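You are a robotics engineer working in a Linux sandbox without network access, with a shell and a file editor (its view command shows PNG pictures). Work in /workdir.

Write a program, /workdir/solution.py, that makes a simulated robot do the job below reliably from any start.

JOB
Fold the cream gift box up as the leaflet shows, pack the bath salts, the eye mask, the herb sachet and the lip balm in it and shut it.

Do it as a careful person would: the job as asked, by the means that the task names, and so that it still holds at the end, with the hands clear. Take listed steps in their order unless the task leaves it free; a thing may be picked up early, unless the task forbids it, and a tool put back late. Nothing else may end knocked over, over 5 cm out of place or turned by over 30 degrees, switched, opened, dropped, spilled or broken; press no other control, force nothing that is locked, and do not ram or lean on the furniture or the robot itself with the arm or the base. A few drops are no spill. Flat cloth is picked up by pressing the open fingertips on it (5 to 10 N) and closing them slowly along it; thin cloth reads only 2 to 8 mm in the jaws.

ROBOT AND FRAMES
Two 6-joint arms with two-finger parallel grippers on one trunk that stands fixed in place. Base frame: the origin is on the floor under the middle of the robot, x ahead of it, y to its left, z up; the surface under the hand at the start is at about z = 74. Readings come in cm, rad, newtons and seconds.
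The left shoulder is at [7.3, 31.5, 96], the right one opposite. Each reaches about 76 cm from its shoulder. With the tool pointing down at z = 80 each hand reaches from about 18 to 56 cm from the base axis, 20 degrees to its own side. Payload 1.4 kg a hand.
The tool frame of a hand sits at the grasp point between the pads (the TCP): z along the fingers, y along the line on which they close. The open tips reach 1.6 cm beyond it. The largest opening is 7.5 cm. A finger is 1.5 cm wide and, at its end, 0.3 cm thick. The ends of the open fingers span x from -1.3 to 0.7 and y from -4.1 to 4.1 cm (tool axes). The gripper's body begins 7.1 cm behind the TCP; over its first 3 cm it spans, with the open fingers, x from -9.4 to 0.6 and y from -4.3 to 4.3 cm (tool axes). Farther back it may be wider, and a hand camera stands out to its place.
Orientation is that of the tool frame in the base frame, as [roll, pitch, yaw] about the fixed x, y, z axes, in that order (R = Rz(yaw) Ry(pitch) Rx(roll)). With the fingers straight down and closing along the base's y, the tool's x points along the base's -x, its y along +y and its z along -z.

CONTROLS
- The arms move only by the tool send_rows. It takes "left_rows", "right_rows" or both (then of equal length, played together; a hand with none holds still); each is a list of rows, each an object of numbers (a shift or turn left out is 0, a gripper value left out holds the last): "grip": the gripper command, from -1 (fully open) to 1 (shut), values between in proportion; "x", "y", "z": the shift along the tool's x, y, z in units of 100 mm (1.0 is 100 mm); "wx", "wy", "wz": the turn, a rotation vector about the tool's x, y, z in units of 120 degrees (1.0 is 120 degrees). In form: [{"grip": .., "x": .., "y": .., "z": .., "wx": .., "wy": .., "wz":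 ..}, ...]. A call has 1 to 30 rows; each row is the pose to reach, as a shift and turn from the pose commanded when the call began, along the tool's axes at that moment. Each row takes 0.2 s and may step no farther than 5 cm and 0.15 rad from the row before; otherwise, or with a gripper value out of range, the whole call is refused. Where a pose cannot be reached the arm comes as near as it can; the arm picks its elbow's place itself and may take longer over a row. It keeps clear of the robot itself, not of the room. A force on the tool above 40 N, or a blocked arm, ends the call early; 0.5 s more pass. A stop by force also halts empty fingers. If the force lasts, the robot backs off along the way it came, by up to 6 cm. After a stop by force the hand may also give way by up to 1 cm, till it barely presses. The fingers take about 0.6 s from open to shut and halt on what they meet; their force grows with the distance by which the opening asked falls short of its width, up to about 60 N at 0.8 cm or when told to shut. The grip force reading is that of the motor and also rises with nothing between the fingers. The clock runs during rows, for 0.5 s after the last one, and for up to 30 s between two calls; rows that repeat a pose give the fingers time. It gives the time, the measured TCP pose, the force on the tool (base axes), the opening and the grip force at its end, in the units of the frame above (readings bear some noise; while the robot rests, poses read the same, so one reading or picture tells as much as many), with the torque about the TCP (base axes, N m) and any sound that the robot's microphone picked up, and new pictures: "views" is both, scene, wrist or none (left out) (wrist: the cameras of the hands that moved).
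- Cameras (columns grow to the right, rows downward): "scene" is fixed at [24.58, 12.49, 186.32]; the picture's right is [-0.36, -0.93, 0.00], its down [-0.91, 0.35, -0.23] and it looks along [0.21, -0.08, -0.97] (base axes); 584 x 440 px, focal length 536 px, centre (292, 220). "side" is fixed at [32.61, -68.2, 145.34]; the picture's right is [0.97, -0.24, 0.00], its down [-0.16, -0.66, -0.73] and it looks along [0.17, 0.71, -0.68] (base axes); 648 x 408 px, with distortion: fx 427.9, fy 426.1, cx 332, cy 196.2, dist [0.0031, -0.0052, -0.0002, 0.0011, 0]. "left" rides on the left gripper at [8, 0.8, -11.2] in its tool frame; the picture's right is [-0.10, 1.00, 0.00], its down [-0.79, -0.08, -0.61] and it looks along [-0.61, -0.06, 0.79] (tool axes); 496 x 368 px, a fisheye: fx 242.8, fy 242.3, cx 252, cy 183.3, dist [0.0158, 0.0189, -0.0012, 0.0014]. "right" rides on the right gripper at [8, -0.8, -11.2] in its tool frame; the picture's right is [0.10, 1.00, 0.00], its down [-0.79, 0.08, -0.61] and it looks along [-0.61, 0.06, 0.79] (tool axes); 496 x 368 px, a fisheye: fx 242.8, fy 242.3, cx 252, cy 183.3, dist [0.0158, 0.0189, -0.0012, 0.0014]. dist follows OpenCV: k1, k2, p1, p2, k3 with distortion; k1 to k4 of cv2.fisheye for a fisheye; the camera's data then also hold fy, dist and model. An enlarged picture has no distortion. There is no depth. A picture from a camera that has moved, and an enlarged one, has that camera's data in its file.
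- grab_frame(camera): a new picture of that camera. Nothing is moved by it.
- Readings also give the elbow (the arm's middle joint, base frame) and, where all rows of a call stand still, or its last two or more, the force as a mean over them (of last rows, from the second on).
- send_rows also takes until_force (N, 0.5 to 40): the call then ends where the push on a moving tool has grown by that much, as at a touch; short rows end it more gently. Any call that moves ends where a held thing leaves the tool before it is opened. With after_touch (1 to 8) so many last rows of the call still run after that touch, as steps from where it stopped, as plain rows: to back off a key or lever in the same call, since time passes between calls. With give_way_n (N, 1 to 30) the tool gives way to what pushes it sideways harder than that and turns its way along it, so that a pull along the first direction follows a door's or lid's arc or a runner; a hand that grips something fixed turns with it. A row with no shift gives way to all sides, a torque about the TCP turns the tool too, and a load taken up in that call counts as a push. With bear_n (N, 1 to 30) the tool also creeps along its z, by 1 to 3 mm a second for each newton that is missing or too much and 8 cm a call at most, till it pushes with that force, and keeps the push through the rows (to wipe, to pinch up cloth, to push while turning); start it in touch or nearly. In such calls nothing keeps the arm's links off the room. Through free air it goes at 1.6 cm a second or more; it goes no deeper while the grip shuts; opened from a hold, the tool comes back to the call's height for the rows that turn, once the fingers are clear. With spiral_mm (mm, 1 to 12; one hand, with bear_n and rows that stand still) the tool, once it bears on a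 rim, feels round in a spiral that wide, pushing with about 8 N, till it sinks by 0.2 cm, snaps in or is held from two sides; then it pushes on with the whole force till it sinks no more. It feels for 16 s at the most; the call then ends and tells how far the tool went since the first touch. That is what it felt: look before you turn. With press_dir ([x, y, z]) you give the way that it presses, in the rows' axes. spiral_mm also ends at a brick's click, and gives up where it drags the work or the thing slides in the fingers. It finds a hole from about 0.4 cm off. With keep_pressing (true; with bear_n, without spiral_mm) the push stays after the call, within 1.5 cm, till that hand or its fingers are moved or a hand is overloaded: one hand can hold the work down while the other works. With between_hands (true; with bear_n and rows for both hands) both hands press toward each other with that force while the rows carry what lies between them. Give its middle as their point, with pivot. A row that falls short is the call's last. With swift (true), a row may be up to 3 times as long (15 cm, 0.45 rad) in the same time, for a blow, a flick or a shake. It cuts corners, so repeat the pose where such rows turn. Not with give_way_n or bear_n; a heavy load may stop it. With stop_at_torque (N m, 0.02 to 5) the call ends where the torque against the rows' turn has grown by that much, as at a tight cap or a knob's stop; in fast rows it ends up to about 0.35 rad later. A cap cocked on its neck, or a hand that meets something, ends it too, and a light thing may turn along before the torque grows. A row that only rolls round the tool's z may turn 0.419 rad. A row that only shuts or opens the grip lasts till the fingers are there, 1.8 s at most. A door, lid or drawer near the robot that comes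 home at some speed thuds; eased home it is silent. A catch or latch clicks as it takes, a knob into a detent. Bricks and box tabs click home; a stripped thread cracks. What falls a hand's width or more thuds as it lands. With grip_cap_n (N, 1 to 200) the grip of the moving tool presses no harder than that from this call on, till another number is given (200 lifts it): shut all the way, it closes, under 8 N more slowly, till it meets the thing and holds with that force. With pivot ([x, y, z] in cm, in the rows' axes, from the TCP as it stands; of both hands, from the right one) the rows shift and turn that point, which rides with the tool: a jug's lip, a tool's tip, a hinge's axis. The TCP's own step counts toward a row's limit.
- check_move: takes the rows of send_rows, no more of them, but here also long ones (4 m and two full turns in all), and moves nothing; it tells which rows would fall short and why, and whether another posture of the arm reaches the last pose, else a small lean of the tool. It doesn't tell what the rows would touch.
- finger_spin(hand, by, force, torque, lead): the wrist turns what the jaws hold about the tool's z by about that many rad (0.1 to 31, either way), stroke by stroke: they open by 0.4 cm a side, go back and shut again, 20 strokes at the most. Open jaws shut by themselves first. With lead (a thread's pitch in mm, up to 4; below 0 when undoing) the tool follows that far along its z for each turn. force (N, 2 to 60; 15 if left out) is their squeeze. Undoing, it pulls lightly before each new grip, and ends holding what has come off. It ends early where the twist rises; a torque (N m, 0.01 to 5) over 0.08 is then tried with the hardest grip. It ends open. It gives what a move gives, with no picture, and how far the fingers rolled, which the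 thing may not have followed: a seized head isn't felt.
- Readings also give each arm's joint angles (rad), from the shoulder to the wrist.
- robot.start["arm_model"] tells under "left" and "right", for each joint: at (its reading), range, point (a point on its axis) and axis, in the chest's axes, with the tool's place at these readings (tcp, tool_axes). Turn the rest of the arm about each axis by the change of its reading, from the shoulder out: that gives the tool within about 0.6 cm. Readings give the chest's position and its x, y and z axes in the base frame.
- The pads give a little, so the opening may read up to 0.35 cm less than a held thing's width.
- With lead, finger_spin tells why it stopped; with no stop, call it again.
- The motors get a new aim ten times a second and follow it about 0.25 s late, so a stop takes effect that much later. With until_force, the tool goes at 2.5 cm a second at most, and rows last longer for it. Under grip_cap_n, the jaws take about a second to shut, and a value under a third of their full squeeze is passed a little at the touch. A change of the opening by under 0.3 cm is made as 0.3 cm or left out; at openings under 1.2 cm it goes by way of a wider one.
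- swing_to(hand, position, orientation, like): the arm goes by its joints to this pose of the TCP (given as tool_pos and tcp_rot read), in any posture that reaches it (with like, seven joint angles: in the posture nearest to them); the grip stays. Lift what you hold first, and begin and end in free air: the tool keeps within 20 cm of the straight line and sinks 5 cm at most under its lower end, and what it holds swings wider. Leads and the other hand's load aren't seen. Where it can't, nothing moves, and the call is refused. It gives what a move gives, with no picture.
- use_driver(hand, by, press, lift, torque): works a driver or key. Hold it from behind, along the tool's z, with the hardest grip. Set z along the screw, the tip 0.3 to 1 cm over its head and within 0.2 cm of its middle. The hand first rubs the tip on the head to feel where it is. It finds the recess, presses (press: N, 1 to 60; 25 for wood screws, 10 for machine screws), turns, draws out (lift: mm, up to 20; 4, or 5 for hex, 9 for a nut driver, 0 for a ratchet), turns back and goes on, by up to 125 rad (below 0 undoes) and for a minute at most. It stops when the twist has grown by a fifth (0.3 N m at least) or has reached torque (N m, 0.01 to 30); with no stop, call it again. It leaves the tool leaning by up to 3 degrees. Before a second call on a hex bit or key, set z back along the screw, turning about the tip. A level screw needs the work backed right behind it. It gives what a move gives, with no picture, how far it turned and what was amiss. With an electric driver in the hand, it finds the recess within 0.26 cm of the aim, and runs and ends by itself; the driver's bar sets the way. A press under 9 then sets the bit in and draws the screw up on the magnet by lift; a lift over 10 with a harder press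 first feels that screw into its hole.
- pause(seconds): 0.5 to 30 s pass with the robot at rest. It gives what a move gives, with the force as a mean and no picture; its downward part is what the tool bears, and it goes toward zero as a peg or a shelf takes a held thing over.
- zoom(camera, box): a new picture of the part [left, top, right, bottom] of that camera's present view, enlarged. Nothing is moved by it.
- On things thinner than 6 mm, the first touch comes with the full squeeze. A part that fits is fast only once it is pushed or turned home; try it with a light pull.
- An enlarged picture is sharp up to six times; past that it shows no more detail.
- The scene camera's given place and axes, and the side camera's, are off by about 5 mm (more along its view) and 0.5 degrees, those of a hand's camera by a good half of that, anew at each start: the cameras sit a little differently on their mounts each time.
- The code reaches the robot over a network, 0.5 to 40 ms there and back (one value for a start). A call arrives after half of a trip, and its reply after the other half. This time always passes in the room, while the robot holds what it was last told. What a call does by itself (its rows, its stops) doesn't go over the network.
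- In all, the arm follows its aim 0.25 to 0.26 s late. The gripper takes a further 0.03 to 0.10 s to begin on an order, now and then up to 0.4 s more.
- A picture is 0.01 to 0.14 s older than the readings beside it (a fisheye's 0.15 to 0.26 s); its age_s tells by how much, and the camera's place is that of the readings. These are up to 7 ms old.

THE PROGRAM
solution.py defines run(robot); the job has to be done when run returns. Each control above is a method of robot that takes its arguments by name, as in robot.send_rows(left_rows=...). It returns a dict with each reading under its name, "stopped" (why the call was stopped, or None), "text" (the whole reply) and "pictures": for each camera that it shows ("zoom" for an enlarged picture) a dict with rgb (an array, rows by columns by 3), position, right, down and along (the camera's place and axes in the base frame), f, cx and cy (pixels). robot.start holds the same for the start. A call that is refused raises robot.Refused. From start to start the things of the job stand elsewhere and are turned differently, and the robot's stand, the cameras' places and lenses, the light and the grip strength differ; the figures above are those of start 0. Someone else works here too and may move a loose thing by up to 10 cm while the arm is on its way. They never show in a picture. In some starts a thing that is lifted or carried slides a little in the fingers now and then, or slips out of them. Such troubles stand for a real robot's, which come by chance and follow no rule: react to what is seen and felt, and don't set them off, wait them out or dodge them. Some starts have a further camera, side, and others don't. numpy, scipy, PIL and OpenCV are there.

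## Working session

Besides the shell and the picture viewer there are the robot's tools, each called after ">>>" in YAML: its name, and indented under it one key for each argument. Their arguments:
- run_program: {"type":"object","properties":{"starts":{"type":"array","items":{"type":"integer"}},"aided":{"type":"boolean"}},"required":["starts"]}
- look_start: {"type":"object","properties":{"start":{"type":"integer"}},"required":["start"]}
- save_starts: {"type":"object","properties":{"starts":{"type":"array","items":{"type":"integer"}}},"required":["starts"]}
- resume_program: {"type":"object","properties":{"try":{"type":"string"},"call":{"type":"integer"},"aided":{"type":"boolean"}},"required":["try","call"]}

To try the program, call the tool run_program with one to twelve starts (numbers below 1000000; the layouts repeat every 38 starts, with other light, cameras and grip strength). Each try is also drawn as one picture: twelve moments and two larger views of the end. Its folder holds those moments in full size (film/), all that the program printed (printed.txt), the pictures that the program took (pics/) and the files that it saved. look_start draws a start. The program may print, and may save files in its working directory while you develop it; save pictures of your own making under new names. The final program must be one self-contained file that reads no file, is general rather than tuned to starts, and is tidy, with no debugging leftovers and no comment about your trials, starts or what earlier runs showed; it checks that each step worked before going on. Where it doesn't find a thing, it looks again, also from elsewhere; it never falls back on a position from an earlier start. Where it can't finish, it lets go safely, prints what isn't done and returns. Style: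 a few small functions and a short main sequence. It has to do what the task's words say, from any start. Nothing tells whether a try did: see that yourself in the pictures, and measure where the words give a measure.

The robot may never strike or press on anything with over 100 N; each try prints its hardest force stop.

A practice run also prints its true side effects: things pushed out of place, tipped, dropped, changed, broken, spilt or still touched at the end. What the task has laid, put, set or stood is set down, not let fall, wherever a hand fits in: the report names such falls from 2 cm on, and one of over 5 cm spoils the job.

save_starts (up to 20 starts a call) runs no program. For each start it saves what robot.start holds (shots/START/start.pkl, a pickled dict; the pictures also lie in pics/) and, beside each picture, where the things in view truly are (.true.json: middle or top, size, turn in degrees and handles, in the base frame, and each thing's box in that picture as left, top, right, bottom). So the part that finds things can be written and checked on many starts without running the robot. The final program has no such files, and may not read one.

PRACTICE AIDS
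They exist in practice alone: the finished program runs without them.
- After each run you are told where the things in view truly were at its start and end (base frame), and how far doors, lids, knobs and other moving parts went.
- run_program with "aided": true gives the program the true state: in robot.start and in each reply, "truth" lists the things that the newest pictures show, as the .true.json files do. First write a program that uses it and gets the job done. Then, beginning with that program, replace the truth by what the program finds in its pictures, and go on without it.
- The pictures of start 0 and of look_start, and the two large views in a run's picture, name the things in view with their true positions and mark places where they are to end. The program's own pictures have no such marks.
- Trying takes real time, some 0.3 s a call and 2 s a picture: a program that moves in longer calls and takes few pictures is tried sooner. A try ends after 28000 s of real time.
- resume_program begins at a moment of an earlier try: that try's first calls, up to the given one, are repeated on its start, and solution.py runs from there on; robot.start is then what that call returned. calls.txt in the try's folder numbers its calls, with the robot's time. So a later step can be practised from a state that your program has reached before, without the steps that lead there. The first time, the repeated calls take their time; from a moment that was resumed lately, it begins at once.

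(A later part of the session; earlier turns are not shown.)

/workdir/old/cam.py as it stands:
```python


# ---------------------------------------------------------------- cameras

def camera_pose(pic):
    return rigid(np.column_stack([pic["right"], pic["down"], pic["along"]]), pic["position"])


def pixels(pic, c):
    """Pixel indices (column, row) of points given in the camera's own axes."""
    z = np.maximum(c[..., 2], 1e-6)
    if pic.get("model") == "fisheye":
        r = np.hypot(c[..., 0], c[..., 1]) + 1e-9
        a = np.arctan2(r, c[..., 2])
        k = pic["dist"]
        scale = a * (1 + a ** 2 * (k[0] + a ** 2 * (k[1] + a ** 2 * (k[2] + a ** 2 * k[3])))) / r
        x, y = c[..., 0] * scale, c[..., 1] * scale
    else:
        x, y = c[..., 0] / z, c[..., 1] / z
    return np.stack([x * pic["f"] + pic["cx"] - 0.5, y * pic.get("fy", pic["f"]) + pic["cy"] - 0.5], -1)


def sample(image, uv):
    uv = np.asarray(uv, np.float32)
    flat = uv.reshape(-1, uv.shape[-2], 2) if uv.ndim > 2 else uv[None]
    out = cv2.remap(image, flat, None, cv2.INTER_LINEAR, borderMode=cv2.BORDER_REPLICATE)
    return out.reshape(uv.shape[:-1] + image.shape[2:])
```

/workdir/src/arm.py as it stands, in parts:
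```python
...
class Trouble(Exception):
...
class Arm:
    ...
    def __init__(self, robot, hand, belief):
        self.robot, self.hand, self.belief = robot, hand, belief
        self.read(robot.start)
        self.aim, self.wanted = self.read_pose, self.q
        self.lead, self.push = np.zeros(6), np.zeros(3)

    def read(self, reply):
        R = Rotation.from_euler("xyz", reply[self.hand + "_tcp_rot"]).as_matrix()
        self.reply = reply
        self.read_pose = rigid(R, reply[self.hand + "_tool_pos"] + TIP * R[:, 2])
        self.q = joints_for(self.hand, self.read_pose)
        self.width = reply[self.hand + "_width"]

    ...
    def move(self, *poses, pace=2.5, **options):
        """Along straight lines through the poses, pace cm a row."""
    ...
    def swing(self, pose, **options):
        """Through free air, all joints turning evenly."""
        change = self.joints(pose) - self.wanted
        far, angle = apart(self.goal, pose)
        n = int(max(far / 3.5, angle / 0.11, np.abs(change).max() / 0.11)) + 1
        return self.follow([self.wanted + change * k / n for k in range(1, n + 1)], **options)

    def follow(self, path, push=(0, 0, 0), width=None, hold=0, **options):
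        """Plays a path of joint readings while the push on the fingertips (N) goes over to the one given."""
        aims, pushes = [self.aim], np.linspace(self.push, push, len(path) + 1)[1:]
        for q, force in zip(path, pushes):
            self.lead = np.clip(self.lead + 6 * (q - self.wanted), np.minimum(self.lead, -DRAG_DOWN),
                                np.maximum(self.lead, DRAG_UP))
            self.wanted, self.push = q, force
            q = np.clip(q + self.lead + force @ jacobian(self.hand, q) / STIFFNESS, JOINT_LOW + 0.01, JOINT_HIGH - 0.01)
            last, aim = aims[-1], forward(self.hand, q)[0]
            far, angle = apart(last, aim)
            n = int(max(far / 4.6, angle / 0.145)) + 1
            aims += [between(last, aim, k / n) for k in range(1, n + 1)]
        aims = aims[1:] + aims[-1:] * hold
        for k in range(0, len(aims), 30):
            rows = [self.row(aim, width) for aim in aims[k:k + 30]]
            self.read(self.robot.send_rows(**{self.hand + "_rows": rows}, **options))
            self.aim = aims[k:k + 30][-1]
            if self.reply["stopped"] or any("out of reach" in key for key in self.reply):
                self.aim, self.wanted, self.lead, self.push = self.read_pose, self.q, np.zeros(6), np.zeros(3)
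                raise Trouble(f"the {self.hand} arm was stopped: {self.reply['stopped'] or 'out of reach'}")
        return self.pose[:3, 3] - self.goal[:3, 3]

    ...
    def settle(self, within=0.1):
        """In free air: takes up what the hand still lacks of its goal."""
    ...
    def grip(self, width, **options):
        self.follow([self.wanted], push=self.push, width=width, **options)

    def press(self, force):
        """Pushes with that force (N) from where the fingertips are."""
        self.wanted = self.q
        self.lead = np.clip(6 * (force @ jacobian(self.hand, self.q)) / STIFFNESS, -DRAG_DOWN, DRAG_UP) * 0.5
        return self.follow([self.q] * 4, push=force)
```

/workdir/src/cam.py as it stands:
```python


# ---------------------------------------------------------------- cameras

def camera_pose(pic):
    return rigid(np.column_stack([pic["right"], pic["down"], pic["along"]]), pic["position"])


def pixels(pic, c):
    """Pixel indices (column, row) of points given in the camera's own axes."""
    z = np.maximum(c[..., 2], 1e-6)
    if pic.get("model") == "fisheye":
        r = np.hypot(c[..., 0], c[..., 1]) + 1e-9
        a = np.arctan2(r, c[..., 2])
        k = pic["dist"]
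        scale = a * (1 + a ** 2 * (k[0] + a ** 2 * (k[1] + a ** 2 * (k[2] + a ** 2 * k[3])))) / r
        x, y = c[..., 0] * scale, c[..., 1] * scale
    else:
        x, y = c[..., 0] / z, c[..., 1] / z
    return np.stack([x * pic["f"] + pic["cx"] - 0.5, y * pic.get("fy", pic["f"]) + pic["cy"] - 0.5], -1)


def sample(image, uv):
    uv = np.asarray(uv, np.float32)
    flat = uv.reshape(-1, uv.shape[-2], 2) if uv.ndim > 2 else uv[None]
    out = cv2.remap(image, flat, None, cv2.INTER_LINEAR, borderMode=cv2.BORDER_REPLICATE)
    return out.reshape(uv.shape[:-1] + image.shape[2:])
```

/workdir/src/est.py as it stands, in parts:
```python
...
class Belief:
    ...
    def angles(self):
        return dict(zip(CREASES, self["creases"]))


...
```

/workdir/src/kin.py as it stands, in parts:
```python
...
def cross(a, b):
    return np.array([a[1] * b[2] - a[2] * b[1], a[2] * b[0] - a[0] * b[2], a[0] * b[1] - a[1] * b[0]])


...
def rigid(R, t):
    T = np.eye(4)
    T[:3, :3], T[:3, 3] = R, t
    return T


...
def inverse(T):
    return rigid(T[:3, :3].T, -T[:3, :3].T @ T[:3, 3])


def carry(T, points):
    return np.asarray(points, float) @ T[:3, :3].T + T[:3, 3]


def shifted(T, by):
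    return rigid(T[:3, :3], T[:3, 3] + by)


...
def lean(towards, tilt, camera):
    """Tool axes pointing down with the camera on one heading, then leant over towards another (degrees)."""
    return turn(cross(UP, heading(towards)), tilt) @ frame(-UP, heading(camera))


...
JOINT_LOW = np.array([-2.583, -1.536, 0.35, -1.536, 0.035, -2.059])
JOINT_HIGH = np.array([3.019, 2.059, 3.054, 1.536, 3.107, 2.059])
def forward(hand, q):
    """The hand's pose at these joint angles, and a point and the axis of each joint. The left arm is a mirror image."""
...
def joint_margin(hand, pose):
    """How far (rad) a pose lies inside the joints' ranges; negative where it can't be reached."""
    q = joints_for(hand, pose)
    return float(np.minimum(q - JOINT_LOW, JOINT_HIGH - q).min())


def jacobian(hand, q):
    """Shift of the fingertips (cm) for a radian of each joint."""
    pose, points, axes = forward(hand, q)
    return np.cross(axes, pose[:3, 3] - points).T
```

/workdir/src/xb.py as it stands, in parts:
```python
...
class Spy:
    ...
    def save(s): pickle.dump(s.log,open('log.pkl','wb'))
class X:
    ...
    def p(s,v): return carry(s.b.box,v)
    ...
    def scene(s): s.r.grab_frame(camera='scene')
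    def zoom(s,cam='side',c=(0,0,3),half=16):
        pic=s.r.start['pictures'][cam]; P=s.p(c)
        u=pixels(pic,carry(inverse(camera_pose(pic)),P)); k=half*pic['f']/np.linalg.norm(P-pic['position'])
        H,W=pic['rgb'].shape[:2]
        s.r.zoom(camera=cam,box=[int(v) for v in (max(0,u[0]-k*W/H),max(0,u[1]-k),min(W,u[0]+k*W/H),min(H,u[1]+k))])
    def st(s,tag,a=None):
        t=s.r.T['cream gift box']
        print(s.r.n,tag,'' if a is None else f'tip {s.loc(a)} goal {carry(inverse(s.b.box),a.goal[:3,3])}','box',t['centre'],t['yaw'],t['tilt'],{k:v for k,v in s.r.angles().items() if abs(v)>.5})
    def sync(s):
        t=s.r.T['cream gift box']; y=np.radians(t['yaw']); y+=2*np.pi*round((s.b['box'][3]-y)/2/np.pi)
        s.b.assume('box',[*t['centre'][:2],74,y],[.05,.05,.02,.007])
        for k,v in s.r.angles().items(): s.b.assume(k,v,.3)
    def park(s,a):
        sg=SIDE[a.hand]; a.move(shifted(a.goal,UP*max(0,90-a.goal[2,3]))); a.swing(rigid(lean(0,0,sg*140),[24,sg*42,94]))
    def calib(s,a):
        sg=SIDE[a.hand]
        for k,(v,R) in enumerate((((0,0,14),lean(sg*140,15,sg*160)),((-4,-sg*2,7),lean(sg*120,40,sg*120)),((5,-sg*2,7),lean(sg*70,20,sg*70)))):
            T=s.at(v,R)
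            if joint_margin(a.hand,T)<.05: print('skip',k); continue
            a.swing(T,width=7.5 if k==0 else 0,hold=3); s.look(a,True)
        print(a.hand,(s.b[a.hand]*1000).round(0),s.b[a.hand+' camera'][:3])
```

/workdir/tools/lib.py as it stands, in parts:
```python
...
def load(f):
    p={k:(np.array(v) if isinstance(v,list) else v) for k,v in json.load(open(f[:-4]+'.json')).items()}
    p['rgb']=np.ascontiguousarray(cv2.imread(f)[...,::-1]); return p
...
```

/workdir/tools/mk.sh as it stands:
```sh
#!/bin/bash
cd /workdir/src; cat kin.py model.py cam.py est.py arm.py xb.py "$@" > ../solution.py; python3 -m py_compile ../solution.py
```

```bash
cd /workdir && cat src/e3.py src/e4.py src/e5.py; ls runs; for r in 016 017 018 019; do echo == $r; cat runs/${r}_*/printed.txt | cut -c1-420 | head -30; done
```

```text
def run(robot):
    x=X(robot); L,R=x.L,x.R
    x.park(R); x.calib(L); x.park(L); x.calib(R)
    x.park(R); x.zoom('scene',(0,5,0),17)
    RL=lean(115,40,115)
    L.swing(x.at((0,-2,6),RL)); L.move(x.at((0,-2,1.5),RL)); L.settle(); L.move(x.at((0,-2,0.2),RL),pace=.5)
    L.press([0,0,-20]); x.sync()
    az=np.degrees(x.b['box'][3])+90
    for s,tag in ((-1,'-'),):
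        RR=lean(az,8,az-90); E=13.17
        at=lambda y,z,xx=11.3: x.at((s*xx,y,z),RR)
        out=lambda t: print(' ',t,x.loc(R),x.r.angles().get('back ear'+tag),x.r.angles().get('side'+tag),end='')
        print('margin',joint_margin('right',at(E,0)))
        R.swing(at(E+1,6)); R.move(at(E+.6,.8)); R.settle(.05)
        R.move(at(E+.6,-.1),pace=.3,push=[0,0,-3]); out('down'); z0=x.loc(R)[2]
        R.move(at(E+.1,z0),pace=.2,push=x.d((0,-2,-2))); out('in')
        R.move(*[at(E+.1,z0)]*4,push=x.d((0,-5,-1.5))); out('push'); print(); y0=x.loc(R)[1]
        for a in (5,10,20,30,40):
            r=np.radians(a)
            R.move(at(y0-5.6*(1-np.cos(r)),z0+5.6*np.sin(r)),pace=.15,push=x.d((0,-5*np.cos(r),-3*np.sin(r)))); out(a)
        R.move(at(E+1.5,3.5),pace=.5); out('out'); print()
        RR=lean(az,55,az-90); print('margin',joint_margin('right',at(7,0)))
        R.move(at(E+1.5,3.5)); R.move(at(E+1,.5)); R.settle()
        for y in (11,9,8,7,6.3):
            R.move(at(y,.35,11.7),pace=.5); out(y)
        print(); x.zoom(c=(s*10,8,1),half=9); x.zoom('scene',(0,5,0),17)
        def arc(a,r,y): return at(y,.15+r*np.sin(np.radians(a)),8.65+r*np.cos(np.radians(a))+.5*np.sin(np.radians(a)))
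        for A in (20,45):
            R.move(*[arc(a,3.2,6.3) for a in range(5,A+1,5)]); out(A)
        R.move(at(6.3,2,16)); out('free'); print()
        RR=lean(az,25,az-90) if s<0 else lean(az-90,25,az)
        R.move(at(3,2,17))
        for A in (60,90,110,125,140):
            R.move(*[arc(a,3.7,3) for a in range(15,A+1,5)]); out(A)
            R.move(*[arc(a,3.7,3) for a in range(A,14,-5)]); out('back'); print()
        R.move(at(3,9,15))
        x.r.pause(seconds=20); x.st('20s')
    x.park(R); x.zoom();x.zoom('scene',(0,5,0),17); x.st('end')
    x.r.save()
def force(x,a):
    r=x.r.pause(seconds=1.0); return x.b.box[:3,:3].T@r[a.hand+'_force']
def run(robot):
    x=X(robot); L,R=x.L,x.R
    x.park(L); x.calib(R)
    x.park(R); x.zoom('scene',(0,0,0),17)
    az=np.degrees(x.b['box'][3])+90
    RR=lean(az,0,az-90)
    R.swing(x.at((3,4,5),RR)); R.move(x.at((3,4,0.3),RR),pace=.5); R.press([0,0,-8])
    T=R.goal
    for k in range(1,7):
        R.move(shifted(T,[-1.2*k,0,0]),push=[0,0,-8],pace=.5)
        if x.r.T['cream gift box']['centre'][0]<43.5: break
    R.press([0,0,0]); R.move(shifted(R.pose,[0,0,4])); x.sync(); x.park(R)
    RL=lean(120,45,120); print(joint_margin('left',x.at((-1,-5,0),RL)))
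    L.swing(x.at((3,-3,6),RL),width=0); L.move(x.at((3,-3,1.5),RL)); L.settle(); L.move(x.at((3,-3,0.2),RL),pace=.5)
    L.press([0,0,-20]); x.sync(); x.st('pin',L)
    RR=lean(az-90,42,az)
    def arc(a,r,y=1): return x.at((8.65+r*np.cos(np.radians(a))+.3*np.sin(np.radians(a)),y,.15+r*np.sin(np.radians(a))-.3*np.cos(np.radians(a))),RR)
    R.swing(x.at((15.5,1,6),RR)); R.move(x.at((15,1,-2.2),RR)); R.move(x.at((11.6,1,-2.2),RR),pace=.5)
    out=lambda t: print(' ',t,x.loc(R),x.r.angles().get('side+'),force(x,R),end='')
    for A in (-10,10,25,40,60,90,110,130,150):
        a0=max(-30,int(x.r.angles()['side+'])-45)
        R.move(*[arc(a,3.4) for a in range(a0,A+1,5)]); out(A)
        R.move(*[arc(a,3.4) for a in range(A,max(-31,A-80),-5)])
        if x.r.angles()['side+']<-5: break
        out('back'); print()
    x.r.pause(seconds=20); x.st('20s')
    R.move(x.at((14,3,9),RR)); x.park(R); x.zoom(); x.zoom('scene',(0,0,0),17); x.st('end')
    x.r.save()
def force(x,a):
    r=x.r.pause(seconds=.6); return (x.b.box[:3,:3].T@r[a.hand+'_force']).round(1)
def run(robot):
    x=X(robot); L,R=x.L,x.R
    x.park(R); x.calib(L); x.park(L); x.calib(R)
    R.swing(x.at((0,30,8),lean(-90,20,-90))); x.look(R)
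    x.park(R); x.zoom('scene',(0,20,0),14)
    RL=lean(110,42,110)
    L.swing(x.at((0,17,6),RL)); L.move(x.at((0,17,1.5),RL)); L.settle(); L.move(x.at((0,17,0.2),RL),pace=.5)
    L.press([0,0,-28]); x.sync()
    az=np.degrees(x.b['box'][3])+90
    E=31.62; F=16
    RR=lean(az,10,az-90)
    at=lambda y,z: x.at((0,E+y,z),RR)
    ang=lambda: x.r.angles().get('flap')
    out=lambda t: print(' ',t,(x.loc(R)-[0,E,0])[1:],ang(),force(x,R)[1:],end='')
    R.swing(at(1,4)); R.move(at(.6,.8)); R.settle(.05)
    R.move(at(.6,-.1),pace=.3,push=[0,0,-3]); out('down'); z0=x.loc(R)[2]
    R.move(at(.1,z0),pace=.2,push=x.d((0,-2,-3))); out('in')
    R.move(*[at(.1,z0)]*8,push=x.d((0,-F,-3))); out('push'); print(); y0=x.loc(R)[1]-E
    for a in (5,10,15,20,25,30,35,40):
        r=np.radians(a)
        R.move(at(y0-4*(1-np.cos(r)),z0+4*np.sin(r)),pace=.1,push=x.d((0,-F*np.cos(r),3-F*np.sin(r)))); out(a)
        if a==20: print()
        if ang()<a-15: break
    R.move(at(1.5,3),pace=.5); out('out'); print()
    def arc(a,r): return at(-4+r*np.cos(np.radians(a))+.3*np.sin(np.radians(a)),.15+r*np.sin(np.radians(a)))
    if ang()>6:
        RR=lean(az,45,az-90)
        R.move(at(1,2)); R.move(at(.8,.2)); R.settle(.05); R.move(at(-.7,.15),pace=.2); out('under'); print()
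        for A in (45,60,90,110,130,150):
            a0=max(0,int(ang())-20)
            R.move(*[arc(a,3.2) for a in range(a0,A+1,5)]); out(A)
            R.move(*[arc(a,3.2) for a in range(A,max(-1,A-70),-5)]); out('back'); print()
        x.r.pause(seconds=20); out('20s')
    x.r.save()
003_start7
004_start7
005_start15
006_start37
007_start37
008_start37
009_start22
010_start15
011_start33
012_start22
013_start22
014_start22
015_start22
016_start7
017_start18
018_start18
019_start22
020_start22
== 016
skip 0
skip 1
skip 2
left [0. 0. 0. 0. 0. 0.] [0. 0. 0.]
right [ 12. -22.  34. -38.  21. -11.] [-0.03 -0.07  0.01]
17 drag tip [3.18 4.12 0.37] goal [4.52 4.2  0.37] box [51.0, -16.0, 74.1] 176.0 0 {}
   F [-5.64 -1.08  5.  ]
19 drag tip [3.78 4.12 0.36] goal [6.02 4.3  0.37] box [50.6, -15.9, 74.1] 176.0 0 {}
   F [-5.72  0.12  4.4 ]
21 drag tip [5.46 4.3  0.37] goal [7.52 4.4  0.37] box [49.2, -15.9, 74.1] 176.0 0 {}
   F [-5.49 -0.37  4.3 ]
23 drag tip [6.94 4.37 0.35] goal [9.01 4.5  0.37] box [48.0, -15.8, 74.1] 177.0 0 {}
   F [-4.25 -0.89  4.2 ]
25 drag tip [8.6  4.53 0.33] goal [10.51  4.6   0.37] box [46.5, -15.8, 74.1] 177.0 0 {}
   F [-5.61 -0.08  3.9 ]
card 3 [-2.79 17.27  0.34] [ 4.43 -2.37  5.8 ]
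card 6 [-2.62 19.79  0.33] [ 6.05 -4.69  6.5 ]
card 9 [-2.45 22.71  0.36] [ 4.83 -4.35  5.2 ]
card 5 [-2.52 22.09  0.36] [-2.25  2.79  3.9 ]
card 0 [-2.7  18.26  0.38] [-5.72  4.11  3.5 ]
table 3 [-2.75 34.69  0.19] [ 5.54 -6.42  6.5 ]
table 6 [-2.7  35.82  0.37] [ 3.61 -7.72  7.7 ]
table 9 [-2.19 35.98  0.36] [-4.36 -8.54 14.9 ]
table 5 [-2.51 37.52  0.27] [-5.39  1.52  5.3 ]
table 0 [-2.56 36.82  0.21] [-4.84  6.36  4.2 ]
Traceback (most recent call last):
== 017
right [  9.  15. -17.  22.  23.   2.] [0.13 0.05 0.53]
1.086817183100236
28 pin tip [-0.97 -5.3   0.76] goal [-1.18 -4.82  1.6 ] box [43.5, -21.2, 74.1] -164.0 0 {}
  15 [13.18  0.87  0.83] 1.2 [ 1.63  0.26 -1.9 ]  back [12.54  0.99 -1.07] -40.6 [11.56 -4.67 21.7 ]
  25 [12.19  0.91  1.94] -7.0 [ 0.58 -0.89 -3.7 ]  back [12.7   1.09 -1.31] -45.5 [ 9.91 -3.88 16.5 ]
  40 [11.73  0.96  2.91] -15.8 [-0.74 -1.14 -2.4 ]  back [12.83  1.17 -1.36] -45.2 [ 8.62 -1.85 14.5 ]
  60 [10.7  1.   3.9] -18.4 [ 0.16 -0.88 -2.4 ]  back [12.84  1.25 -1.48] -48.1 [ 7.73 -2.42 12.2 ]
  90 [8.84 0.95 4.24] -21.8 [ 2.84 -1.34  1.1 ]  back [12.75  1.23 -1.43] -49.7 [ 6.88 -1.04 11.6 ]
  110 [7.34 0.98 4.07] -24.8 [ 2.42 -1.01  0.6 ]  back [12.87  1.24 -1.58] -49.8 [ 5.85 -1.37  9.  ]
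  130 [6.04 0.97 3.48] -26.3 [ 2.65 -1.28  0.9 ]  back [12.8   1.26 -1.6 ] -52.5 [ 5.15 -2.    9.8 ]
  150 [5.06 0.95 2.46] -28.0 [ 2.39 -1.1   1.  ]  back [12.85  1.26 -1.64] -52.2 [ 5.67 -1.63  6.5 ]
68 20s  box [41.9, -23.7, 74.2] -178.0 1 {'side+': -52.2, 'back ear+': 1.5, 'front ear-': 1.3, 'back': -0.8}
73 end  box [41.9, -23.7, 74.2] -178.0 0 {'front ear-': 1.3, 'side+': -28.2, 'back ear+': 1.4}
== 018
right [ 10.  14. -16.  21.  23.   2.] [0.13 0.06 0.53]
1.0932239289559411
30 pin tip [ 2.99 -3.4   0.85] goal [ 2.85 -2.9   1.62] box [43.2, -21.0, 74.1] -164.0 0 {}
Traceback (most recent call last):
  File "solution.py", line 603, in run
    R.swing(x.at((15.5,1,6),RR)); R.move(x.at((15,1,-2.2),RR)); R.move(x.at((11.6,1,-2.2),RR),pace=.5)
                                  ~~~~~~^^^^^^^^^^^^^^^^^^^^^^
  File "solution.py", line 478, in move
    return self.follow(path, **options)
           ~~~~~~~~~~~^^^^^^^^^^^^^^^^^
  File "solution.py", line 506, in follow
    raise Trouble(f"the {self.hand} arm was stopped: {self.reply['stopped'] or 'out of reach'}")
<run_path>.Trouble: the right arm was stopped: out of reach
== 019
left [-11.   9.  -3.  16.  -6. -20.] [ 0.14  0.3  -0.35]
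right [ -0.  -8.  17. -10.   2.  -1.] [-0.25  0.21 -0.47]
  down [ 0.83 -0.09] 0.0 [0.4 6.3]  in [ 0.5  -0.09] 0.0 [4.5 6.2]  push [-0.27 -0.01] -0.0 [15.7  4.8]
  5 [-0.39  0.6 ] 7.3 [18.5 -0.5]  10 [-0.38  0.8 ] 10.0 [16.5 -1.5]  15 [-0.42  0.89] 11.4 [16.8 -1.9]  20 [-0.46  1.15] 15.3 [15.6 -1.5]
  25 [-0.47  1.25] 16.1 [14.7 -1.5]  30 [-6.79  2.68] 2.2 [ 0.1 -1.8]  out [1.56 3.11] 2.2 [-0.1 -2.8]
```

```bash
cd /workdir && python3 - <<'E'
import re
k=open('src/kin.py').read()
k=k.replace('''    """Shift of the fingertips (cm) for a radian of each joint."""
    pose, points, axes = forward(hand, q)
    return np.cross(axes, pose[:3, 3] - points).T''','''    """Shift (cm) and turn of the fingertips for a radian of each joint."""
    pose, points, axes = forward(hand, q)
    return np.vstack([np.cross(axes, pose[:3, 3] - points).T, axes.T])


def wrench(force, arm=(0, 0, 0)):
    """A force that acts this far from the middle of the fingertips, and its moment."""
    return np.concatenate([force, cross(arm, force)])''')
open('src/kin.py','w').write(k)
a=open('src/arm.py').read()
a=a.replace("self.lead, self.push = np.zeros(6), np.zeros(3)","self.lead, self.push = np.zeros(6), np.zeros(6)")
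a=a.replace("np.linspace(self.push, push, len(path) + 1)[1:]","np.linspace(self.push, np.pad(push, (0, 6 - len(push))), len(path) + 1)[1:]")
a=a.replace("self.read_pose, self.q, np.zeros(6), np.zeros(3)","self.read_pose, self.q, np.zeros(6), np.zeros(6)")
a=a.replace('''        self.wanted = self.q
        self.lead = np.clip(6 * (force @''','''        self.wanted, force = self.q, np.pad(force, (0, 6 - len(force)))
        self.lead = np.clip(6 * (force @''')
open('src/arm.py','w').write(a)
E
cat > src/e7.py <<'E'
def run(robot):
    x=X(robot); L,R=x.L,x.R
    x.park(L); x.calib(R)
    x.park(R); x.zoom('scene',(0,0,0),17)
    az=np.degrees(x.b['box'][3])
    for s,tag,F in ((-1,'-',9),(1,'+',14)):
        x.sync(); out=x.d((s,0,0)); oaz=np.degrees(np.arctan2(out[1],out[0])); Y=5
        def pose(B,roll,w):
            Rm=lean(oaz,-roll,az+90); o=Rm[:,1]*np.sign(Rm[:,1]@out)
            return rigid(Rm,B+o*w/2),o
        def state():
            T=R.pose; o=T[:3,1]*np.sign(T[:3,1]@out)
            return T[:3,3]-o*R.width/2,np.degrees(np.arcsin(o[2]))
        ang=lambda: x.r.angles().get('side'+tag)
        def show(t):
            B,roll=state(); b=carry(inverse(x.b.box),B)
            print(f' [{t} B{s*b[0]:.2f},{b[2]:.2f} r{roll:.1f} w{R.width:.2f} f{R.reply["right_finger_force"]:.0f} a{ang()}]',end='')
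        w=7.3; B=x.p((s*(13.85-w),Y,.3))
        T,o=pose(B,-3,w); print('margin',joint_margin('right',T))
        R.swing(shifted(T,[0,0,5]),width=w); R.move(shifted(T,[0,0,.7])); R.settle(.05); show('hover')
        R.move(T,pace=.3,push=[0,0,-4]); show('touch')
        R.move(T,T,T,push=[0,0,-16]); show('both'); B,r0=state(); print()
        N=F/.55+4
        for cycle,top in enumerate((9,12,16,22,28)):
            T,o=pose(B,r0,w)
            R.move(T,T,T,push=wrench([0,0,-N],-o*w*.35)); show('load')
            R.grip(0,grip_cap_n=F,hold=4); show('shut'); B,r1=state(); w=R.width
            for d in np.linspace(0,top,6)[1:]:
                T,o=pose(B,r1+d,R.width)
                R.move(T,pace=.2,push=wrench([0,0,-N],-o*w/2)+wrench([0,0,.22*min(30,1.5*d)],o*w/2)); show(int(d))
                if ang()<.5*d and d>5 or R.width<4: break
            else: x.r.pause(seconds=8); show('held')
            w=7.3; T,o=pose(B,state()[1],w)
            R.move(T,T,T,push=wrench([0,0,-N],-o*w/2),width=w); show('open'); print()
            if ang()>20: break
            T,o=pose(B,r0,w); R.move(T,pace=.4,push=wrench([0,0,-12],-o*w*.2))
        R.press([0,0,0]); R.move(shifted(R.pose,[0,0,8])); x.st('done')
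    x.park(R); x.zoom();x.zoom('scene',(0,0,0),17); x.st('end')
    x.r.save()
E
tools/mk.sh e7.py
```

```text
(no output)
```

>>> run_program:
  starts: [7]
  aided: true

```text
start 7: the program crashed; ended at 55 s after 25 calls; force stops 1, the hardest at 40 N; side effects: none; picture: runs/021_start7/film.png
truly, at the start (base frame, cm): cream gift box middle [51.0, -16.0, 74.1], turned 176.0 degrees; bath salts middle [51.1, 16.9, 76.2], turned -62.0 degrees; cream gift box inside top [51.0, -16.2, 74.3], turned 176.0 degrees; eye mask middle [58.2, 19.8, 76.1], turned -67.0 degrees; herb sachet middle [71.9, 26.2, 76.1], turned -68.0 degrees; lip balm middle [64.9, 23.4, 76.2], turned -61.0 degrees; cream gift box right side middle [40.0, -15.2, 74.1], turned to 0.0 degrees (shut 90.0, open 0.0); cream gift box right front ear middle [40.7, -4.7, 74.1], turned to -0.0 degrees (shut 90.0, open 0.0); cream gift box right back ear middle [39.2, -25.5, 74.1], turned to 0.0 degrees (shut 90.0, open 0.0); cream gift box front wall middle [51.8, -5.6, 74.1], turned to -0.0 degrees (shut 90.0, open 0.0); cream gift box wall top middle [52.0, -2.9, 74.1], turned to -0.0 degrees (shut 90.0, open 0.0); cream gift box inner wall middle [52.2, -0.1, 74.1], turned to 0.0 degrees (shut 90.0, open 0.0); cream gift box back wall middle [50.3, -26.3, 74.1], turned to -0.0 degrees (shut 90.0, open 0.0); cream gift box right lid wing middle [39.5, -35.8, 74.1], turned to 0.0 degrees (shut 90.0, open 0.0); cream gift box lid middle [49.6, -36.2, 74.1], turned to 0.0 degrees (shut 90.0, open 0.0); cream gift box left side middle [62.1, -16.8, 74.1], turned to 0.0 degrees (shut 90.0, open 0.0)
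truly, at the end (base frame, cm): cream gift box middle [43.3, -16.8, 74.2], turned 174.0 degrees; bath salts middle [51.1, 16.9, 76.2], turned -62.0 degrees; cream gift box inside top [43.3, -17.0, 74.3], turned 174.0 degrees; eye mask middle [58.2, 19.8, 76.1], turned -67.0 degrees; herb sachet middle [71.9, 26.2, 76.1], turned -68.0 degrees; lip balm middle [64.9, 23.4, 76.2], turned -61.0 degrees; cream gift box left back ear middle [53.2, -28.3, 74.2], turned to 0.1 degrees (shut 90.0, open 0.0); cream gift box left side middle [54.3, -18.0, 74.2], turned to 0.0 degrees (shut 90.0, open 0.0); cream gift box back wall middle [42.2, -27.1, 74.2], turned to -0.0 degrees (shut 90.0, open 0.0); cream gift box left lid wing middle [51.1, -38.3, 74.2], turned to 0.0 degrees (shut 90.0, open 0.0); cream gift box left front ear middle [55.5, -7.6, 74.2], turned to 0.0 degrees (shut 90.0, open 0.0); cream gift box lid middle [41.1, -36.9, 74.1], turned to 0.0 degrees (shut 90.0, open 0.0); cream gift box front wall middle [44.4, -6.5, 74.2], turned to -0.0 degrees (shut 90.0, open 0.0); cream gift box wall top middle [44.7, -3.7, 74.2], turned to 0.0 degrees (shut 90.0, open 0.0); cream gift box right back ear middle [31.1, -25.9, 74.2], turned to 0.0 degrees (shut 90.0, open 0.0); cream gift box right side middle [32.2, -15.6, 74.2], turned to 0.0 degrees (shut 90.0, open 0.0)
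truly, parts that move: cream gift box right side turns from 90 (shut) to 0 (open) degrees: 0 at the start, 0 to 0 on the way, 0 at the end; cream gift box right front ear turns from 90 (shut) to 0 (open) degrees: -0 at the start, -0 to -0 on the way, -0 at the end; cream gift box right back ear turns from 90 (shut) to 0 (open) degrees: 0 at the start, 0 to 0 on the way, 0 at the end; cream gift box front wall turns from 90 (shut) to 0 (open) degrees: -0 at the start, -0 to -0 on the way, -0 at the end; cream gift box wall top turns from 90 (shut) to 0 (open) degrees: -0 at the start, -0 to -0 on the way, 0 at the end; cream gift box inner wall turns from 90 (shut) to 0 (open) degrees: 0 at the start, 0 to 0 on the way, 0 at the end; cream gift box back wall turns from 90 (shut) to 0 (open) degrees: -0 at the start, -0 to 0.1 on the way, -0 at the end; cream gift box right lid wing turns from 90 (shut) to 0 (open) degrees: 0 at the start, 0 to 0 on the way, -0 at the end
right [ 11. -20.  30. -36.  18. -11.] [-0.02 -0.06  0.01]
margin -0.46088091173072987
 [hover B-0.29,1.73 r-8.7 w7.31 f0 a0.0] [touch B-0.19,1.67 r-8.7 w7.31 f0 a0.0] [both B-0.19,1.33 r-8.7 w7.28 f0 a0.0]
 [load B-0.01,1.49 r-8.4 w7.28 f0 a0.0] [shut B6.42,0.39 r-2.2 w0.00 f42 a0.0] [1 B6.65,0.24 r-0.1 w0.00 f42 a0.0] [open B5.01,0.30 r2.0 w7.17 f0 a0.1]
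Traceback (most recent call last):
  File "solution.py", line 614, in run
    R.move(T,T,T,push=wrench([0,0,-N],-o*w*.35)); show('load')
    ~~~~~~^^^^^^^^^^^^^^^^^^^^^^^^^^^^^^^^^^^^^^
  File "solution.py", line 483, in move
    return self.follow(path, **options)
           ~~~~~~~~~~~^^^^^^^^^^^^^^^^^
  File "solution.py", line 511, in follow
    raise Trouble(f"the {self.hand} arm was stopped: {self.reply['stopped'] or 'out of reach'}")
<run_path>.Trouble: the right arm was stopped: stopped in row 7 (right hand): the force on the tool passed its limit at 40 N (the readings are from after the stop); the commanded pose is now the measured one
```

```bash
cd /workdir && python3 - <<'E'
a=open('src/arm.py').read()
a=a.replace('''        aims, pushes = [self.aim],''','''        if np.any((path < JOINT_LOW - 0.03) | (path > JOINT_HIGH + 0.03)):
            raise Trouble(f"the {self.hand} arm can't reach that far")
        aims, pushes = [self.aim],''')
open('src/arm.py','w').write(a)
E
tools/mk.sh e7.py; python3 - <<'E'
import json,glob
for n in range(38):
    t=[t for t in json.load(open(glob.glob(f'/workdir/shots/{n}/pics/*scene.true.json')[0])) if t['name']=='cream gift box'] if isinstance(json.load(open(glob.glob(f'/workdir/shots/{n}/pics/*scene.true.json')[0])),list) else None
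    print(n,[round(v) for v in t[0]['centre'][:2]],round(t[0]['yaw'])%360,end=' | ')
E
```

```text
Traceback (most recent call last):
  File "<stdin>", line 4, in <module>
TypeError: 'NoneType' object is not subscriptable
```

>>> run_program:
  starts: [2]
  aided: true

```text
start 2: the program crashed; ended at 92 s after 46 calls; force stops 0; side effects: none; picture: runs/022_start2/film.png
truly, at the start (base frame, cm): cream gift box middle [36.0, -15.1, 74.1], turned -164.0 degrees; bath salts middle [57.3, 29.4, 76.2], turned 161.0 degrees; cream gift box inside top [36.0, -15.3, 74.3], turned -164.0 degrees; eye mask middle [54.1, 22.5, 76.1], turned 156.0 degrees; herb sachet middle [48.6, 8.4, 76.1], turned 155.0 degrees; lip balm middle [51.7, 15.3, 76.2], turned 162.0 degrees; cream gift box right front ear middle [22.4, -8.1, 74.1], turned to -0.0 degrees (shut 90.0, open 0.0); cream gift box front wall middle [33.1, -5.1, 74.1], turned to -0.0 degrees (shut 90.0, open 0.0); cream gift box wall top middle [32.3, -2.5, 74.1], turned to -0.0 degrees (shut 90.0, open 0.0); cream gift box inner wall middle [31.6, 0.2, 74.1], turned to 0.0 degrees (shut 90.0, open 0.0); cream gift box right side middle [25.3, -18.2, 74.1], turned to 0.0 degrees (shut 90.0, open 0.0); cream gift box left front ear middle [43.7, -1.9, 74.1], turned to -0.0 degrees (shut 90.0, open 0.0); cream gift box left side middle [46.7, -12.0, 74.1], turned to 0.0 degrees (shut 90.0, open 0.0); cream gift box right back ear middle [28.2, -28.1, 74.1], turned to 0.0 degrees (shut 90.0, open 0.0); cream gift box back wall middle [38.8, -25.1, 74.1], turned to -0.0 degrees (shut 90.0, open 0.0); cream gift box left back ear middle [49.5, -21.9, 74.1], turned to 0.0 degrees (shut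 90.0, open 0.0)
truly, at the end (base frame, cm): cream gift box middle [36.7, -15.1, 74.2], turned -163.0 degrees; bath salts middle [57.3, 29.4, 76.2], turned 161.0 degrees; cream gift box inside top [36.7, -15.3, 74.3], turned -163.0 degrees; eye mask middle [54.1, 22.5, 76.1], turned 156.0 degrees; herb sachet middle [48.6, 8.4, 76.1], turned 155.0 degrees; lip balm middle [51.7, 15.3, 76.2], turned 162.0 degrees; cream gift box left side middle [47.3, -11.9, 74.2], turned to -0.1 degrees (shut 90.0, open 0.0); cream gift box left back ear middle [50.3, -21.8, 74.2], turned to 1.0 degrees (shut 90.0, open 0.0); cream gift box left front ear middle [44.3, -1.8, 74.2], turned to 0.1 degrees (shut 90.0, open 0.0); cream gift box left lid wing middle [52.2, -31.9, 74.2], turned to 0.0 degrees (shut 90.0, open 0.0); cream gift box back wall middle [39.7, -25.0, 74.2], turned to -0.0 degrees (shut 90.0, open 0.0); cream gift box lid middle [42.5, -34.5, 74.2], turned to -0.0 degrees (shut 90.0, open 0.0); cream gift box front wall middle [33.7, -5.1, 74.2], turned to 0.0 degrees (shut 90.0, open 0.0); cream gift box wall top middle [32.9, -2.5, 74.2], turned to -0.0 degrees (shut 90.0, open 0.0); cream gift box inner wall middle [32.1, 0.1, 74.2], turned to 0.0 degrees (shut 90.0, open 0.0); gift box leaflet middle [81.7, -11.1, 87.3], turned -98.0 degrees
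truly, parts that move: cream gift box right front ear turns from 90 (shut) to 0 (open) degrees: -0 at the start, -0 to -0 on the way, -0 at the end; cream gift box front wall turns from 90 (shut) to 0 (open) degrees: -0 at the start, -0 to -0 on the way, 0 at the end; cream gift box wall top turns from 90 (shut) to 0 (open) degrees: -0 at the start, -0 to -0 on the way, -0 at the end; cream gift box inner wall turns from 90 (shut) to 0 (open) degrees: 0 at the start, 0 to 0 on the way, 0 at the end; cream gift box right side turns from 90 (shut) to 0 (open) degrees: 0 at the start, 0 to 0 on the way, 0 at the end; cream gift box left front ear turns from 90 (shut) to 0 (open) degrees: -0 at the start, -0 to 0.1 on the way, 0.1 at the end; cream gift box left side turns from 90 (shut) to 0 (open) degrees: 0 at the start, -0.1 to 11.2 on the way, -0.1 at the end; cream gift box right back ear turns from 90 (shut) to 0 (open) degrees: 0 at the start, 0 to 0 on the way, 0 at the end
right [  7.  30. -26.  33.  31. -20.] [0.14 0.11 0.04]
margin 0.6175559522639489
 [hover B6.43,0.94 r-3.2 w7.33 f0 a0.0] [touch B6.09,-0.14 r-3.6 w7.33 f0 a0.0] [both B6.07,-0.43 r-3.8 w7.31 f0 a0.0]
 [load B6.08,-0.56 r-3.6 w7.29 f0 a0.0] [shut B7.43,-0.77 r-2.4 w5.70 f10 a-0.0] [1 B7.51,-0.65 r-0.2 w5.70 f9 a2.5] [3 B7.52,-0.60 r1.7 w5.68 f8 a4.7] [5 B7.53,-0.57 r3.2 w5.68 f8 a6.5] [7 B7.54,-0.53 r5.3 w5.66 f8 a8.9] [9 B7.55,-0.48 r7.2 w5.64 f7 a11.2] [held B7.55,-0.48 r7.2 w5.64 f7 a11.2] [open B7.49,-0.64 r6.9 w7.22 f0 a0.1]
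 [load B7.44,-0.55 r-4.2 w7.21 f0 a0.1] [shut B9.49,-0.80 r-3.4 w3.98 f12 a0.0] [2 B9.52,-0.66 r-1.0 w3.98 f13 a2.2] [open B9.22,-0.79 r-2.0 w7.24 f0 a-0.0]
 [load B9.24,-0.50 r-4.7 w7.22 f0 a-0.0] [shut B11.59,-0.87 r-5.3 w2.11 f9 a-0.0] [3 B11.62,-0.72 r-1.9 w2.11 f10 a-0.0] [open B11.29,-0.77 r-2.8 w7.26 f0 a-0.0]
 [load B11.31,-0.54 r-4.8 w7.24 f0 a-0.0] [shut B14.06,-0.97 r-6.6 w0.00 f28 a-0.1] [4 B14.06,-0.79 r-2.0 w0.00 f28 a-0.1] [open B14.14,-0.82 r-2.0 w7.24 f0 a-0.1]
 [load B14.38,-0.51 r-3.1 w7.24 f0 a-0.1] [shut B17.70,-0.95 r0.2 w3.66 f8 a-0.1] [5 B17.52,-1.08 r2.2 w0.02 f1 a-0.1]Traceback (most recent call last):
  File "<frozen runpy>", line 203, in _run_module_as_main
  File "<frozen runpy>", line 88, in _run_code
  File "solution.py", line 624, in run
    R.move(T,T,T,push=wrench([0,0,-N],-o*w/2),width=w); show('open'); print()
    ~~~~~~^^^^^^^^^^^^^^^^^^^^^^^^^^^^^^^^^^^^^^^^^^^^
  File "solution.py", line 483, in move
    return self.follow(path, **options)
           ~~~~~~~~~~~^^^^^^^^^^^^^^^^^
  File "solution.py", line 495, in follow
    raise Trouble(f"the {self.hand} arm can't reach that far")
<run_path>.Trouble: the right arm can't reach that far
```

```bash
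cd /workdir && cat > src/e7.py <<'E'
def run(robot):
    x=X(robot); L,R=x.L,x.R
    x.park(L); x.calib(R)
    x.park(R); x.zoom('scene',(0,0,0),17)
    for s,tag,F,N,w0 in ((-1,'-',9,20,6.3),(-1,'-',14,27,6.3),(-1,'-',14,27,7.2),(1,'+',18,32,6.3),(1,'+',12,25,6.3)):
        x.sync(); az=np.degrees(x.b['box'][3]); out=x.d((s,0,0)); oaz=np.degrees(np.arctan2(out[1],out[0])); Y=4
        def pose(B,roll,w):
            Rm=lean(oaz,-roll,az+90); o=Rm[:,1]*np.sign(Rm[:,1]@out)
            return rigid(Rm,B+o*w/2),o
        def state():
            T=R.pose; o=T[:3,1]*np.sign(T[:3,1]@out)
            return T[:3,3]-o*R.width/2,np.degrees(np.arcsin(o[2]))
        ang=lambda: x.r.angles().get('side'+tag)
        def show(t):
            B,roll=state(); b=carry(inverse(x.b.box),B)
            print(f' [{t} B{s*b[0]:.1f},{b[2]:.1f} r{roll:.1f} w{R.width:.2f} f{R.reply["right_finger_force"]:.0f} a{ang()}]',end='')
        if ang()>25: continue
        w=w0; B=x.p((s*(13.85-w),Y,.3))
        T,o=pose(B,-3,w); print(s,F,N,w0,'margin',round(joint_margin('right',T),2),end='')
        R.swing(shifted(T,[0,0,5]),width=w,grip_cap_n=F); R.move(shifted(T,[0,0,.7])); R.settle(.05)
        R.move(T,pace=.3,push=[0,0,-4]); show('touch')
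        R.move(T,T,T,push=wrench([0,0,-N],-o*w*.35)); show('load')
        R.grip(w-.9,hold=4); show('shut'); r1=state()[1]; B=B+out*(w-R.width-.35); print()
        for d in range(6,43,4):
            w=R.width; T,o=pose(B,r1+d,w); a0=ang()
            R.move(T,pace=.25,width=w-.5,push=wrench([0,0,-N],-o*w/2)+wrench([0,0,.22*min(30,1.2*d)],o*w/2)); show(d)
            if ang()<a0 or R.width<4: break
        else: x.r.pause(seconds=8); show('held')
        w=7.3; T,o=pose(B,state()[1],w)
        R.move(T,T,T,push=[0,0,0],width=w); show('open'); print()
        R.move(shifted(R.pose,[0,0,8]))
    x.park(R); x.zoom('scene',(0,0,0),17); x.st('end')
    x.r.save()
E
tools/mk.sh e7.py
```

```text
(no output)
```

>>> run_program:
  starts: [2]
  aided: true

```text
start 2: the program crashed; ended at 77 s after 62 calls; force stops 0; side effects: gift box is still touched; picture: runs/023_start2/film.png
truly, at the start (base frame, cm): cream gift box middle [36.0, -15.1, 74.1], turned -164.0 degrees; bath salts middle [57.3, 29.4, 76.2], turned 161.0 degrees; cream gift box inside top [36.0, -15.3, 74.3], turned -164.0 degrees; eye mask middle [54.1, 22.5, 76.1], turned 156.0 degrees; herb sachet middle [48.6, 8.4, 76.1], turned 155.0 degrees; lip balm middle [51.7, 15.3, 76.2], turned 162.0 degrees; cream gift box right front ear middle [22.4, -8.1, 74.1], turned to -0.0 degrees (shut 90.0, open 0.0); cream gift box front wall middle [33.1, -5.1, 74.1], turned to -0.0 degrees (shut 90.0, open 0.0); cream gift box wall top middle [32.3, -2.5, 74.1], turned to -0.0 degrees (shut 90.0, open 0.0); cream gift box inner wall middle [31.6, 0.2, 74.1], turned to 0.0 degrees (shut 90.0, open 0.0); cream gift box right side middle [25.3, -18.2, 74.1], turned to 0.0 degrees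 (shut 90.0, open 0.0); cream gift box left front ear middle [43.7, -1.9, 74.1], turned to -0.0 degrees (shut 90.0, open 0.0); cream gift box left side middle [46.7, -12.0, 74.1], turned to 0.0 degrees (shut 90.0, open 0.0); cream gift box right back ear middle [28.2, -28.1, 74.1], turned to 0.0 degrees (shut 90.0, open 0.0); cream gift box back wall middle [38.8, -25.1, 74.1], turned to -0.0 degrees (shut 90.0, open 0.0); cream gift box left back ear middle [49.5, -21.9, 74.1], turned to 0.0 degrees (shut 90.0, open 0.0)
truly, at the end (base frame, cm): cream gift box middle [35.0, -15.5, 74.1], turned -163.0 degrees; bath salts middle [57.3, 29.4, 76.2], turned 161.0 degrees; cream gift box inside top [35.1, -15.7, 74.3], turned -163.0 degrees; eye mask middle [54.1, 22.5, 76.1], turned 156.0 degrees; herb sachet middle [48.6, 8.4, 76.1], turned 155.0 degrees; lip balm middle [51.7, 15.3, 76.2], turned 162.0 degrees; cream gift box right side middle [24.4, -18.8, 74.2], turned to 0.0 degrees (shut 90.0, open 0.0); cream gift box right back ear middle [27.5, -28.7, 74.2], turned to 0.0 degrees (shut 90.0, open 0.0); cream gift box back wall middle [38.1, -25.5, 74.1], turned to 0.0 degrees (shut 90.0, open 0.0); cream gift box right front ear middle [21.3, -8.8, 74.2], turned to 0.0 degrees (shut 90.0, open 0.0); cream gift box right lid wing middle [31.5, -38.1, 74.1], turned to 0.0 degrees (shut 90.0, open 0.0); cream gift box front wall middle [32.0, -5.6, 74.2], turned to 0.0 degrees (shut 90.0, open 0.0); cream gift box lid middle [41.0, -34.9, 74.2], turned to -0.0 degrees (shut 90.0, open 0.0); cream gift box wall top middle [31.1, -3.0, 74.2], turned to -0.0 degrees (shut 90.0, open 0.0); cream gift box left side middle [45.6, -12.3, 74.3], turned to 4.0 degrees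 (shut 90.0, open 0.0); cream gift box left back ear middle [48.7, -22.1, 74.3], turned to 0.0 degrees (shut 90.0, open 0.0)
truly, parts that move: cream gift box right front ear turns from 90 (shut) to 0 (open) degrees: -0 at the start, -0 to -0 on the way, 0 at the end; cream gift box front wall turns from 90 (shut) to 0 (open) degrees: -0 at the start, -0 to -0 on the way, 0 at the end; cream gift box wall top turns from 90 (shut) to 0 (open) degrees: -0 at the start, -0 to -0 on the way, -0 at the end; cream gift box inner wall turns from 90 (shut) to 0 (open) degrees: 0 at the start, 0 to 0 on the way, -0 at the end; cream gift box right side turns from 90 (shut) to 0 (open) degrees: 0 at the start, 0 to 0 on the way, 0 at the end; cream gift box left front ear turns from 90 (shut) to 0 (open) degrees: -0 at the start, -0 to -0 on the way, 0 at the end; cream gift box left side turns from 90 (shut) to 0 (open) degrees: 0 at the start, 0 to 18.5 on the way, 4 at the end; cream gift box right back ear turns from 90 (shut) to 0 (open) degrees: 0 at the start, 0 to 0 on the way, 0 at the end
right [  7.  29. -26.  33.  31. -19.] [0.15 0.11 0.05]
-1 9 20 6.3 margin 0.63 [touch B7.2,-0.2 r-3.6 w6.26 f0 a0.0] [load B7.2,-0.6 r-3.6 w6.22 f0 a0.0] [shut B8.0,-0.7 r-2.9 w5.36 f0 a0.0]
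 [6 B8.3,-0.4 r3.1 w4.83 f2 a5.0] [10 B8.5,-0.4 r7.7 w4.40 f0 a0.0] [open B7.9,0.1 r7.5 w7.29 f0 a0.0]
-1 14 27 6.3 margin 0.62 [touch B6.9,-0.2 r-3.8 w6.39 f0 a0.0] [load B6.8,-0.6 r-4.2 w6.36 f0 a0.0] [shut B7.8,-0.8 r-3.3 w5.37 f0 a0.0]
 [6 B8.2,-0.6 r2.7 w4.88 f3 a5.8] [10 B8.2,-0.5 r7.4 w4.85 f15 a10.8] [14 B8.2,-0.5 r11.3 w4.83 f14 a14.7] [18 B8.3,-0.4 r15.2 w4.74 f10 a18.5] [22 B8.4,-0.3 r19.7 w4.51 f0 a16.2] [open B8.1,0.2 r19.4 w7.28 f0 a3.9]
-1 14 27 7.2 margin 0.62 [touch B6.2,-0.1 r-3.5 w7.28 f0 a3.9] [load B6.1,-0.6 r-3.7 w7.22 f0 a3.9] [shut B7.1,-0.8 r-2.7 w6.26 f0 a3.9]
 [6 B7.4,-0.6 r3.7 w5.93 f0 a3.9] [10 B7.4,-0.5 r7.4 w5.59 f0 a3.9] [14 B7.4,-0.4 r12.0 w5.25 f0 a3.9] [18 B7.4,-0.3 r15.7 w4.91 f0 a3.9] [22 B7.4,-0.3 r20.4 w4.57 f0 a3.9] [26 B7.5,-0.3 r23.9 w4.22 f0 a3.9] [30 B7.4,-0.2 r28.4 w3.86 f0 a3.9] [open B7.5,0.4 r28.8 w7.26 f0 a4.0]
1 18 32 6.3 margin 0.43 [touch B8.0,0.1 r-2.2 w6.34 f0 a0.0]Traceback (most recent call last):
  File "<frozen runpy>", line 203, in _run_module_as_main
  File "<frozen runpy>", line 88, in _run_code
  File "solution.py", line 612, in run
    R.move(T,T,T,push=wrench([0,0,-N],-o*w*.35)); show('load')
    ~~~~~~^^^^^^^^^^^^^^^^^^^^^^^^^^^^^^^^^^^^^^
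  File "solution.py", line 483, in move
    return self.follow(path, **options)
           ~~~~~~~~~~~^^^^^^^^^^^^^^^^^
  File "solution.py", line 513, in follow
    raise Trouble(f"the {self.hand} arm was stopped: {self.reply['stopped'] or 'out of reach'}")
<run_path>.Trouble: the right arm was stopped: out of reach
```

```bash
cd /workdir && cat > src/e7.py <<'E'
def run(robot):
    x=X(robot); L,R=x.L,x.R
    x.park(L); x.calib(R)
    x.park(R)
    for name,H,O,Ln,cam,N,w0,top in (('side-',(-8.65,3,.3),(-1,0,0),4.85,90,24,7.3,40),('wing-',(-8.2,21.5,.3),(-1,0,0),4.02,90,24,6.5,40),('flap',(0,27.6,.3),(0,1,0),4.02,0,24,6.5,40),('side-',(-8.65,3,.3),(-1,0,0),4.85,90,24,7.3,50)):
        x.zoom('scene',H,9)
        x.sync(); az=np.degrees(x.b['box'][3]); out=x.d(O); oaz=np.degrees(np.arctan2(out[1],out[0])); H=x.p(H)
        def pose(b,roll,w):
            Rm=lean(oaz,-roll,az+cam); o=Rm[:,1]*np.sign(Rm[:,1]@out)
            return rigid(Rm,H-b*out+o*w/2),o
        def state():
            T=R.pose; o=T[:3,1]*np.sign(T[:3,1]@out)
            return T[:3,3]-o*R.width/2,np.degrees(np.arcsin(o[2]))
        ang=lambda: x.r.angles().get(name)
        def show(t):
            B,roll=state()
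            print(f' [{t} b{(H-B)@out:.1f},{B[2]-74:.1f} r{roll:.1f} w{R.width:.2f} f{R.reply["right_finger_force"]:.0f} a{ang()}]',end='')
        w=w0; a0=ang(); b=w-Ln*np.cos(np.radians(a0))-.3
        T,o=pose(b,-3,w); print(name,N,w0,'margin',round(joint_margin('right',T),2),end='')
        try:
            R.swing(shifted(T,[0,0,5]),width=w); R.move(shifted(T,[0,0,.7])); R.settle(.05)
            R.move(T,pace=.3,push=[0,0,-3]); show('touch'); r1=state()[1]
            R.move(T,T,T,push=wrench([0,0,-N],-o*w*.55)); show('load')
            b-=.4; w-=.8; T,o=pose(b,r1,w)
            R.move(T,T,T,push=R.push,width=w); show('shut'); print()
            for d in range(5,top+1,5):
                b-=.12; 
                r=np.radians(d); c=b*np.sin(r); w=b*np.cos(r)+np.sqrt(Ln**2-c*c)-.2
                T,o=pose(b,r1+d,w); a0=ang()
                R.move(T,pace=.3,width=w,push=wrench([0,0,-N],-o*w/2)+wrench([0,0,.22*min(30,1.3*d)],o*w/2)); show(d)
                if ang()<a0 or R.width<3: break
            else: x.r.pause(seconds=5); show('held')
            R.move(T,T,T,push=[0,0,0],width=7.3); show('open'); print()
        except Trouble as e: print(e)
        R.move(shifted(R.pose,[0,0,8])); x.park(R)
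    x.zoom('scene',(0,0,0),17); x.st('end')
    x.r.save()
E
tools/mk.sh e7.py
```

```text
(no output)
```

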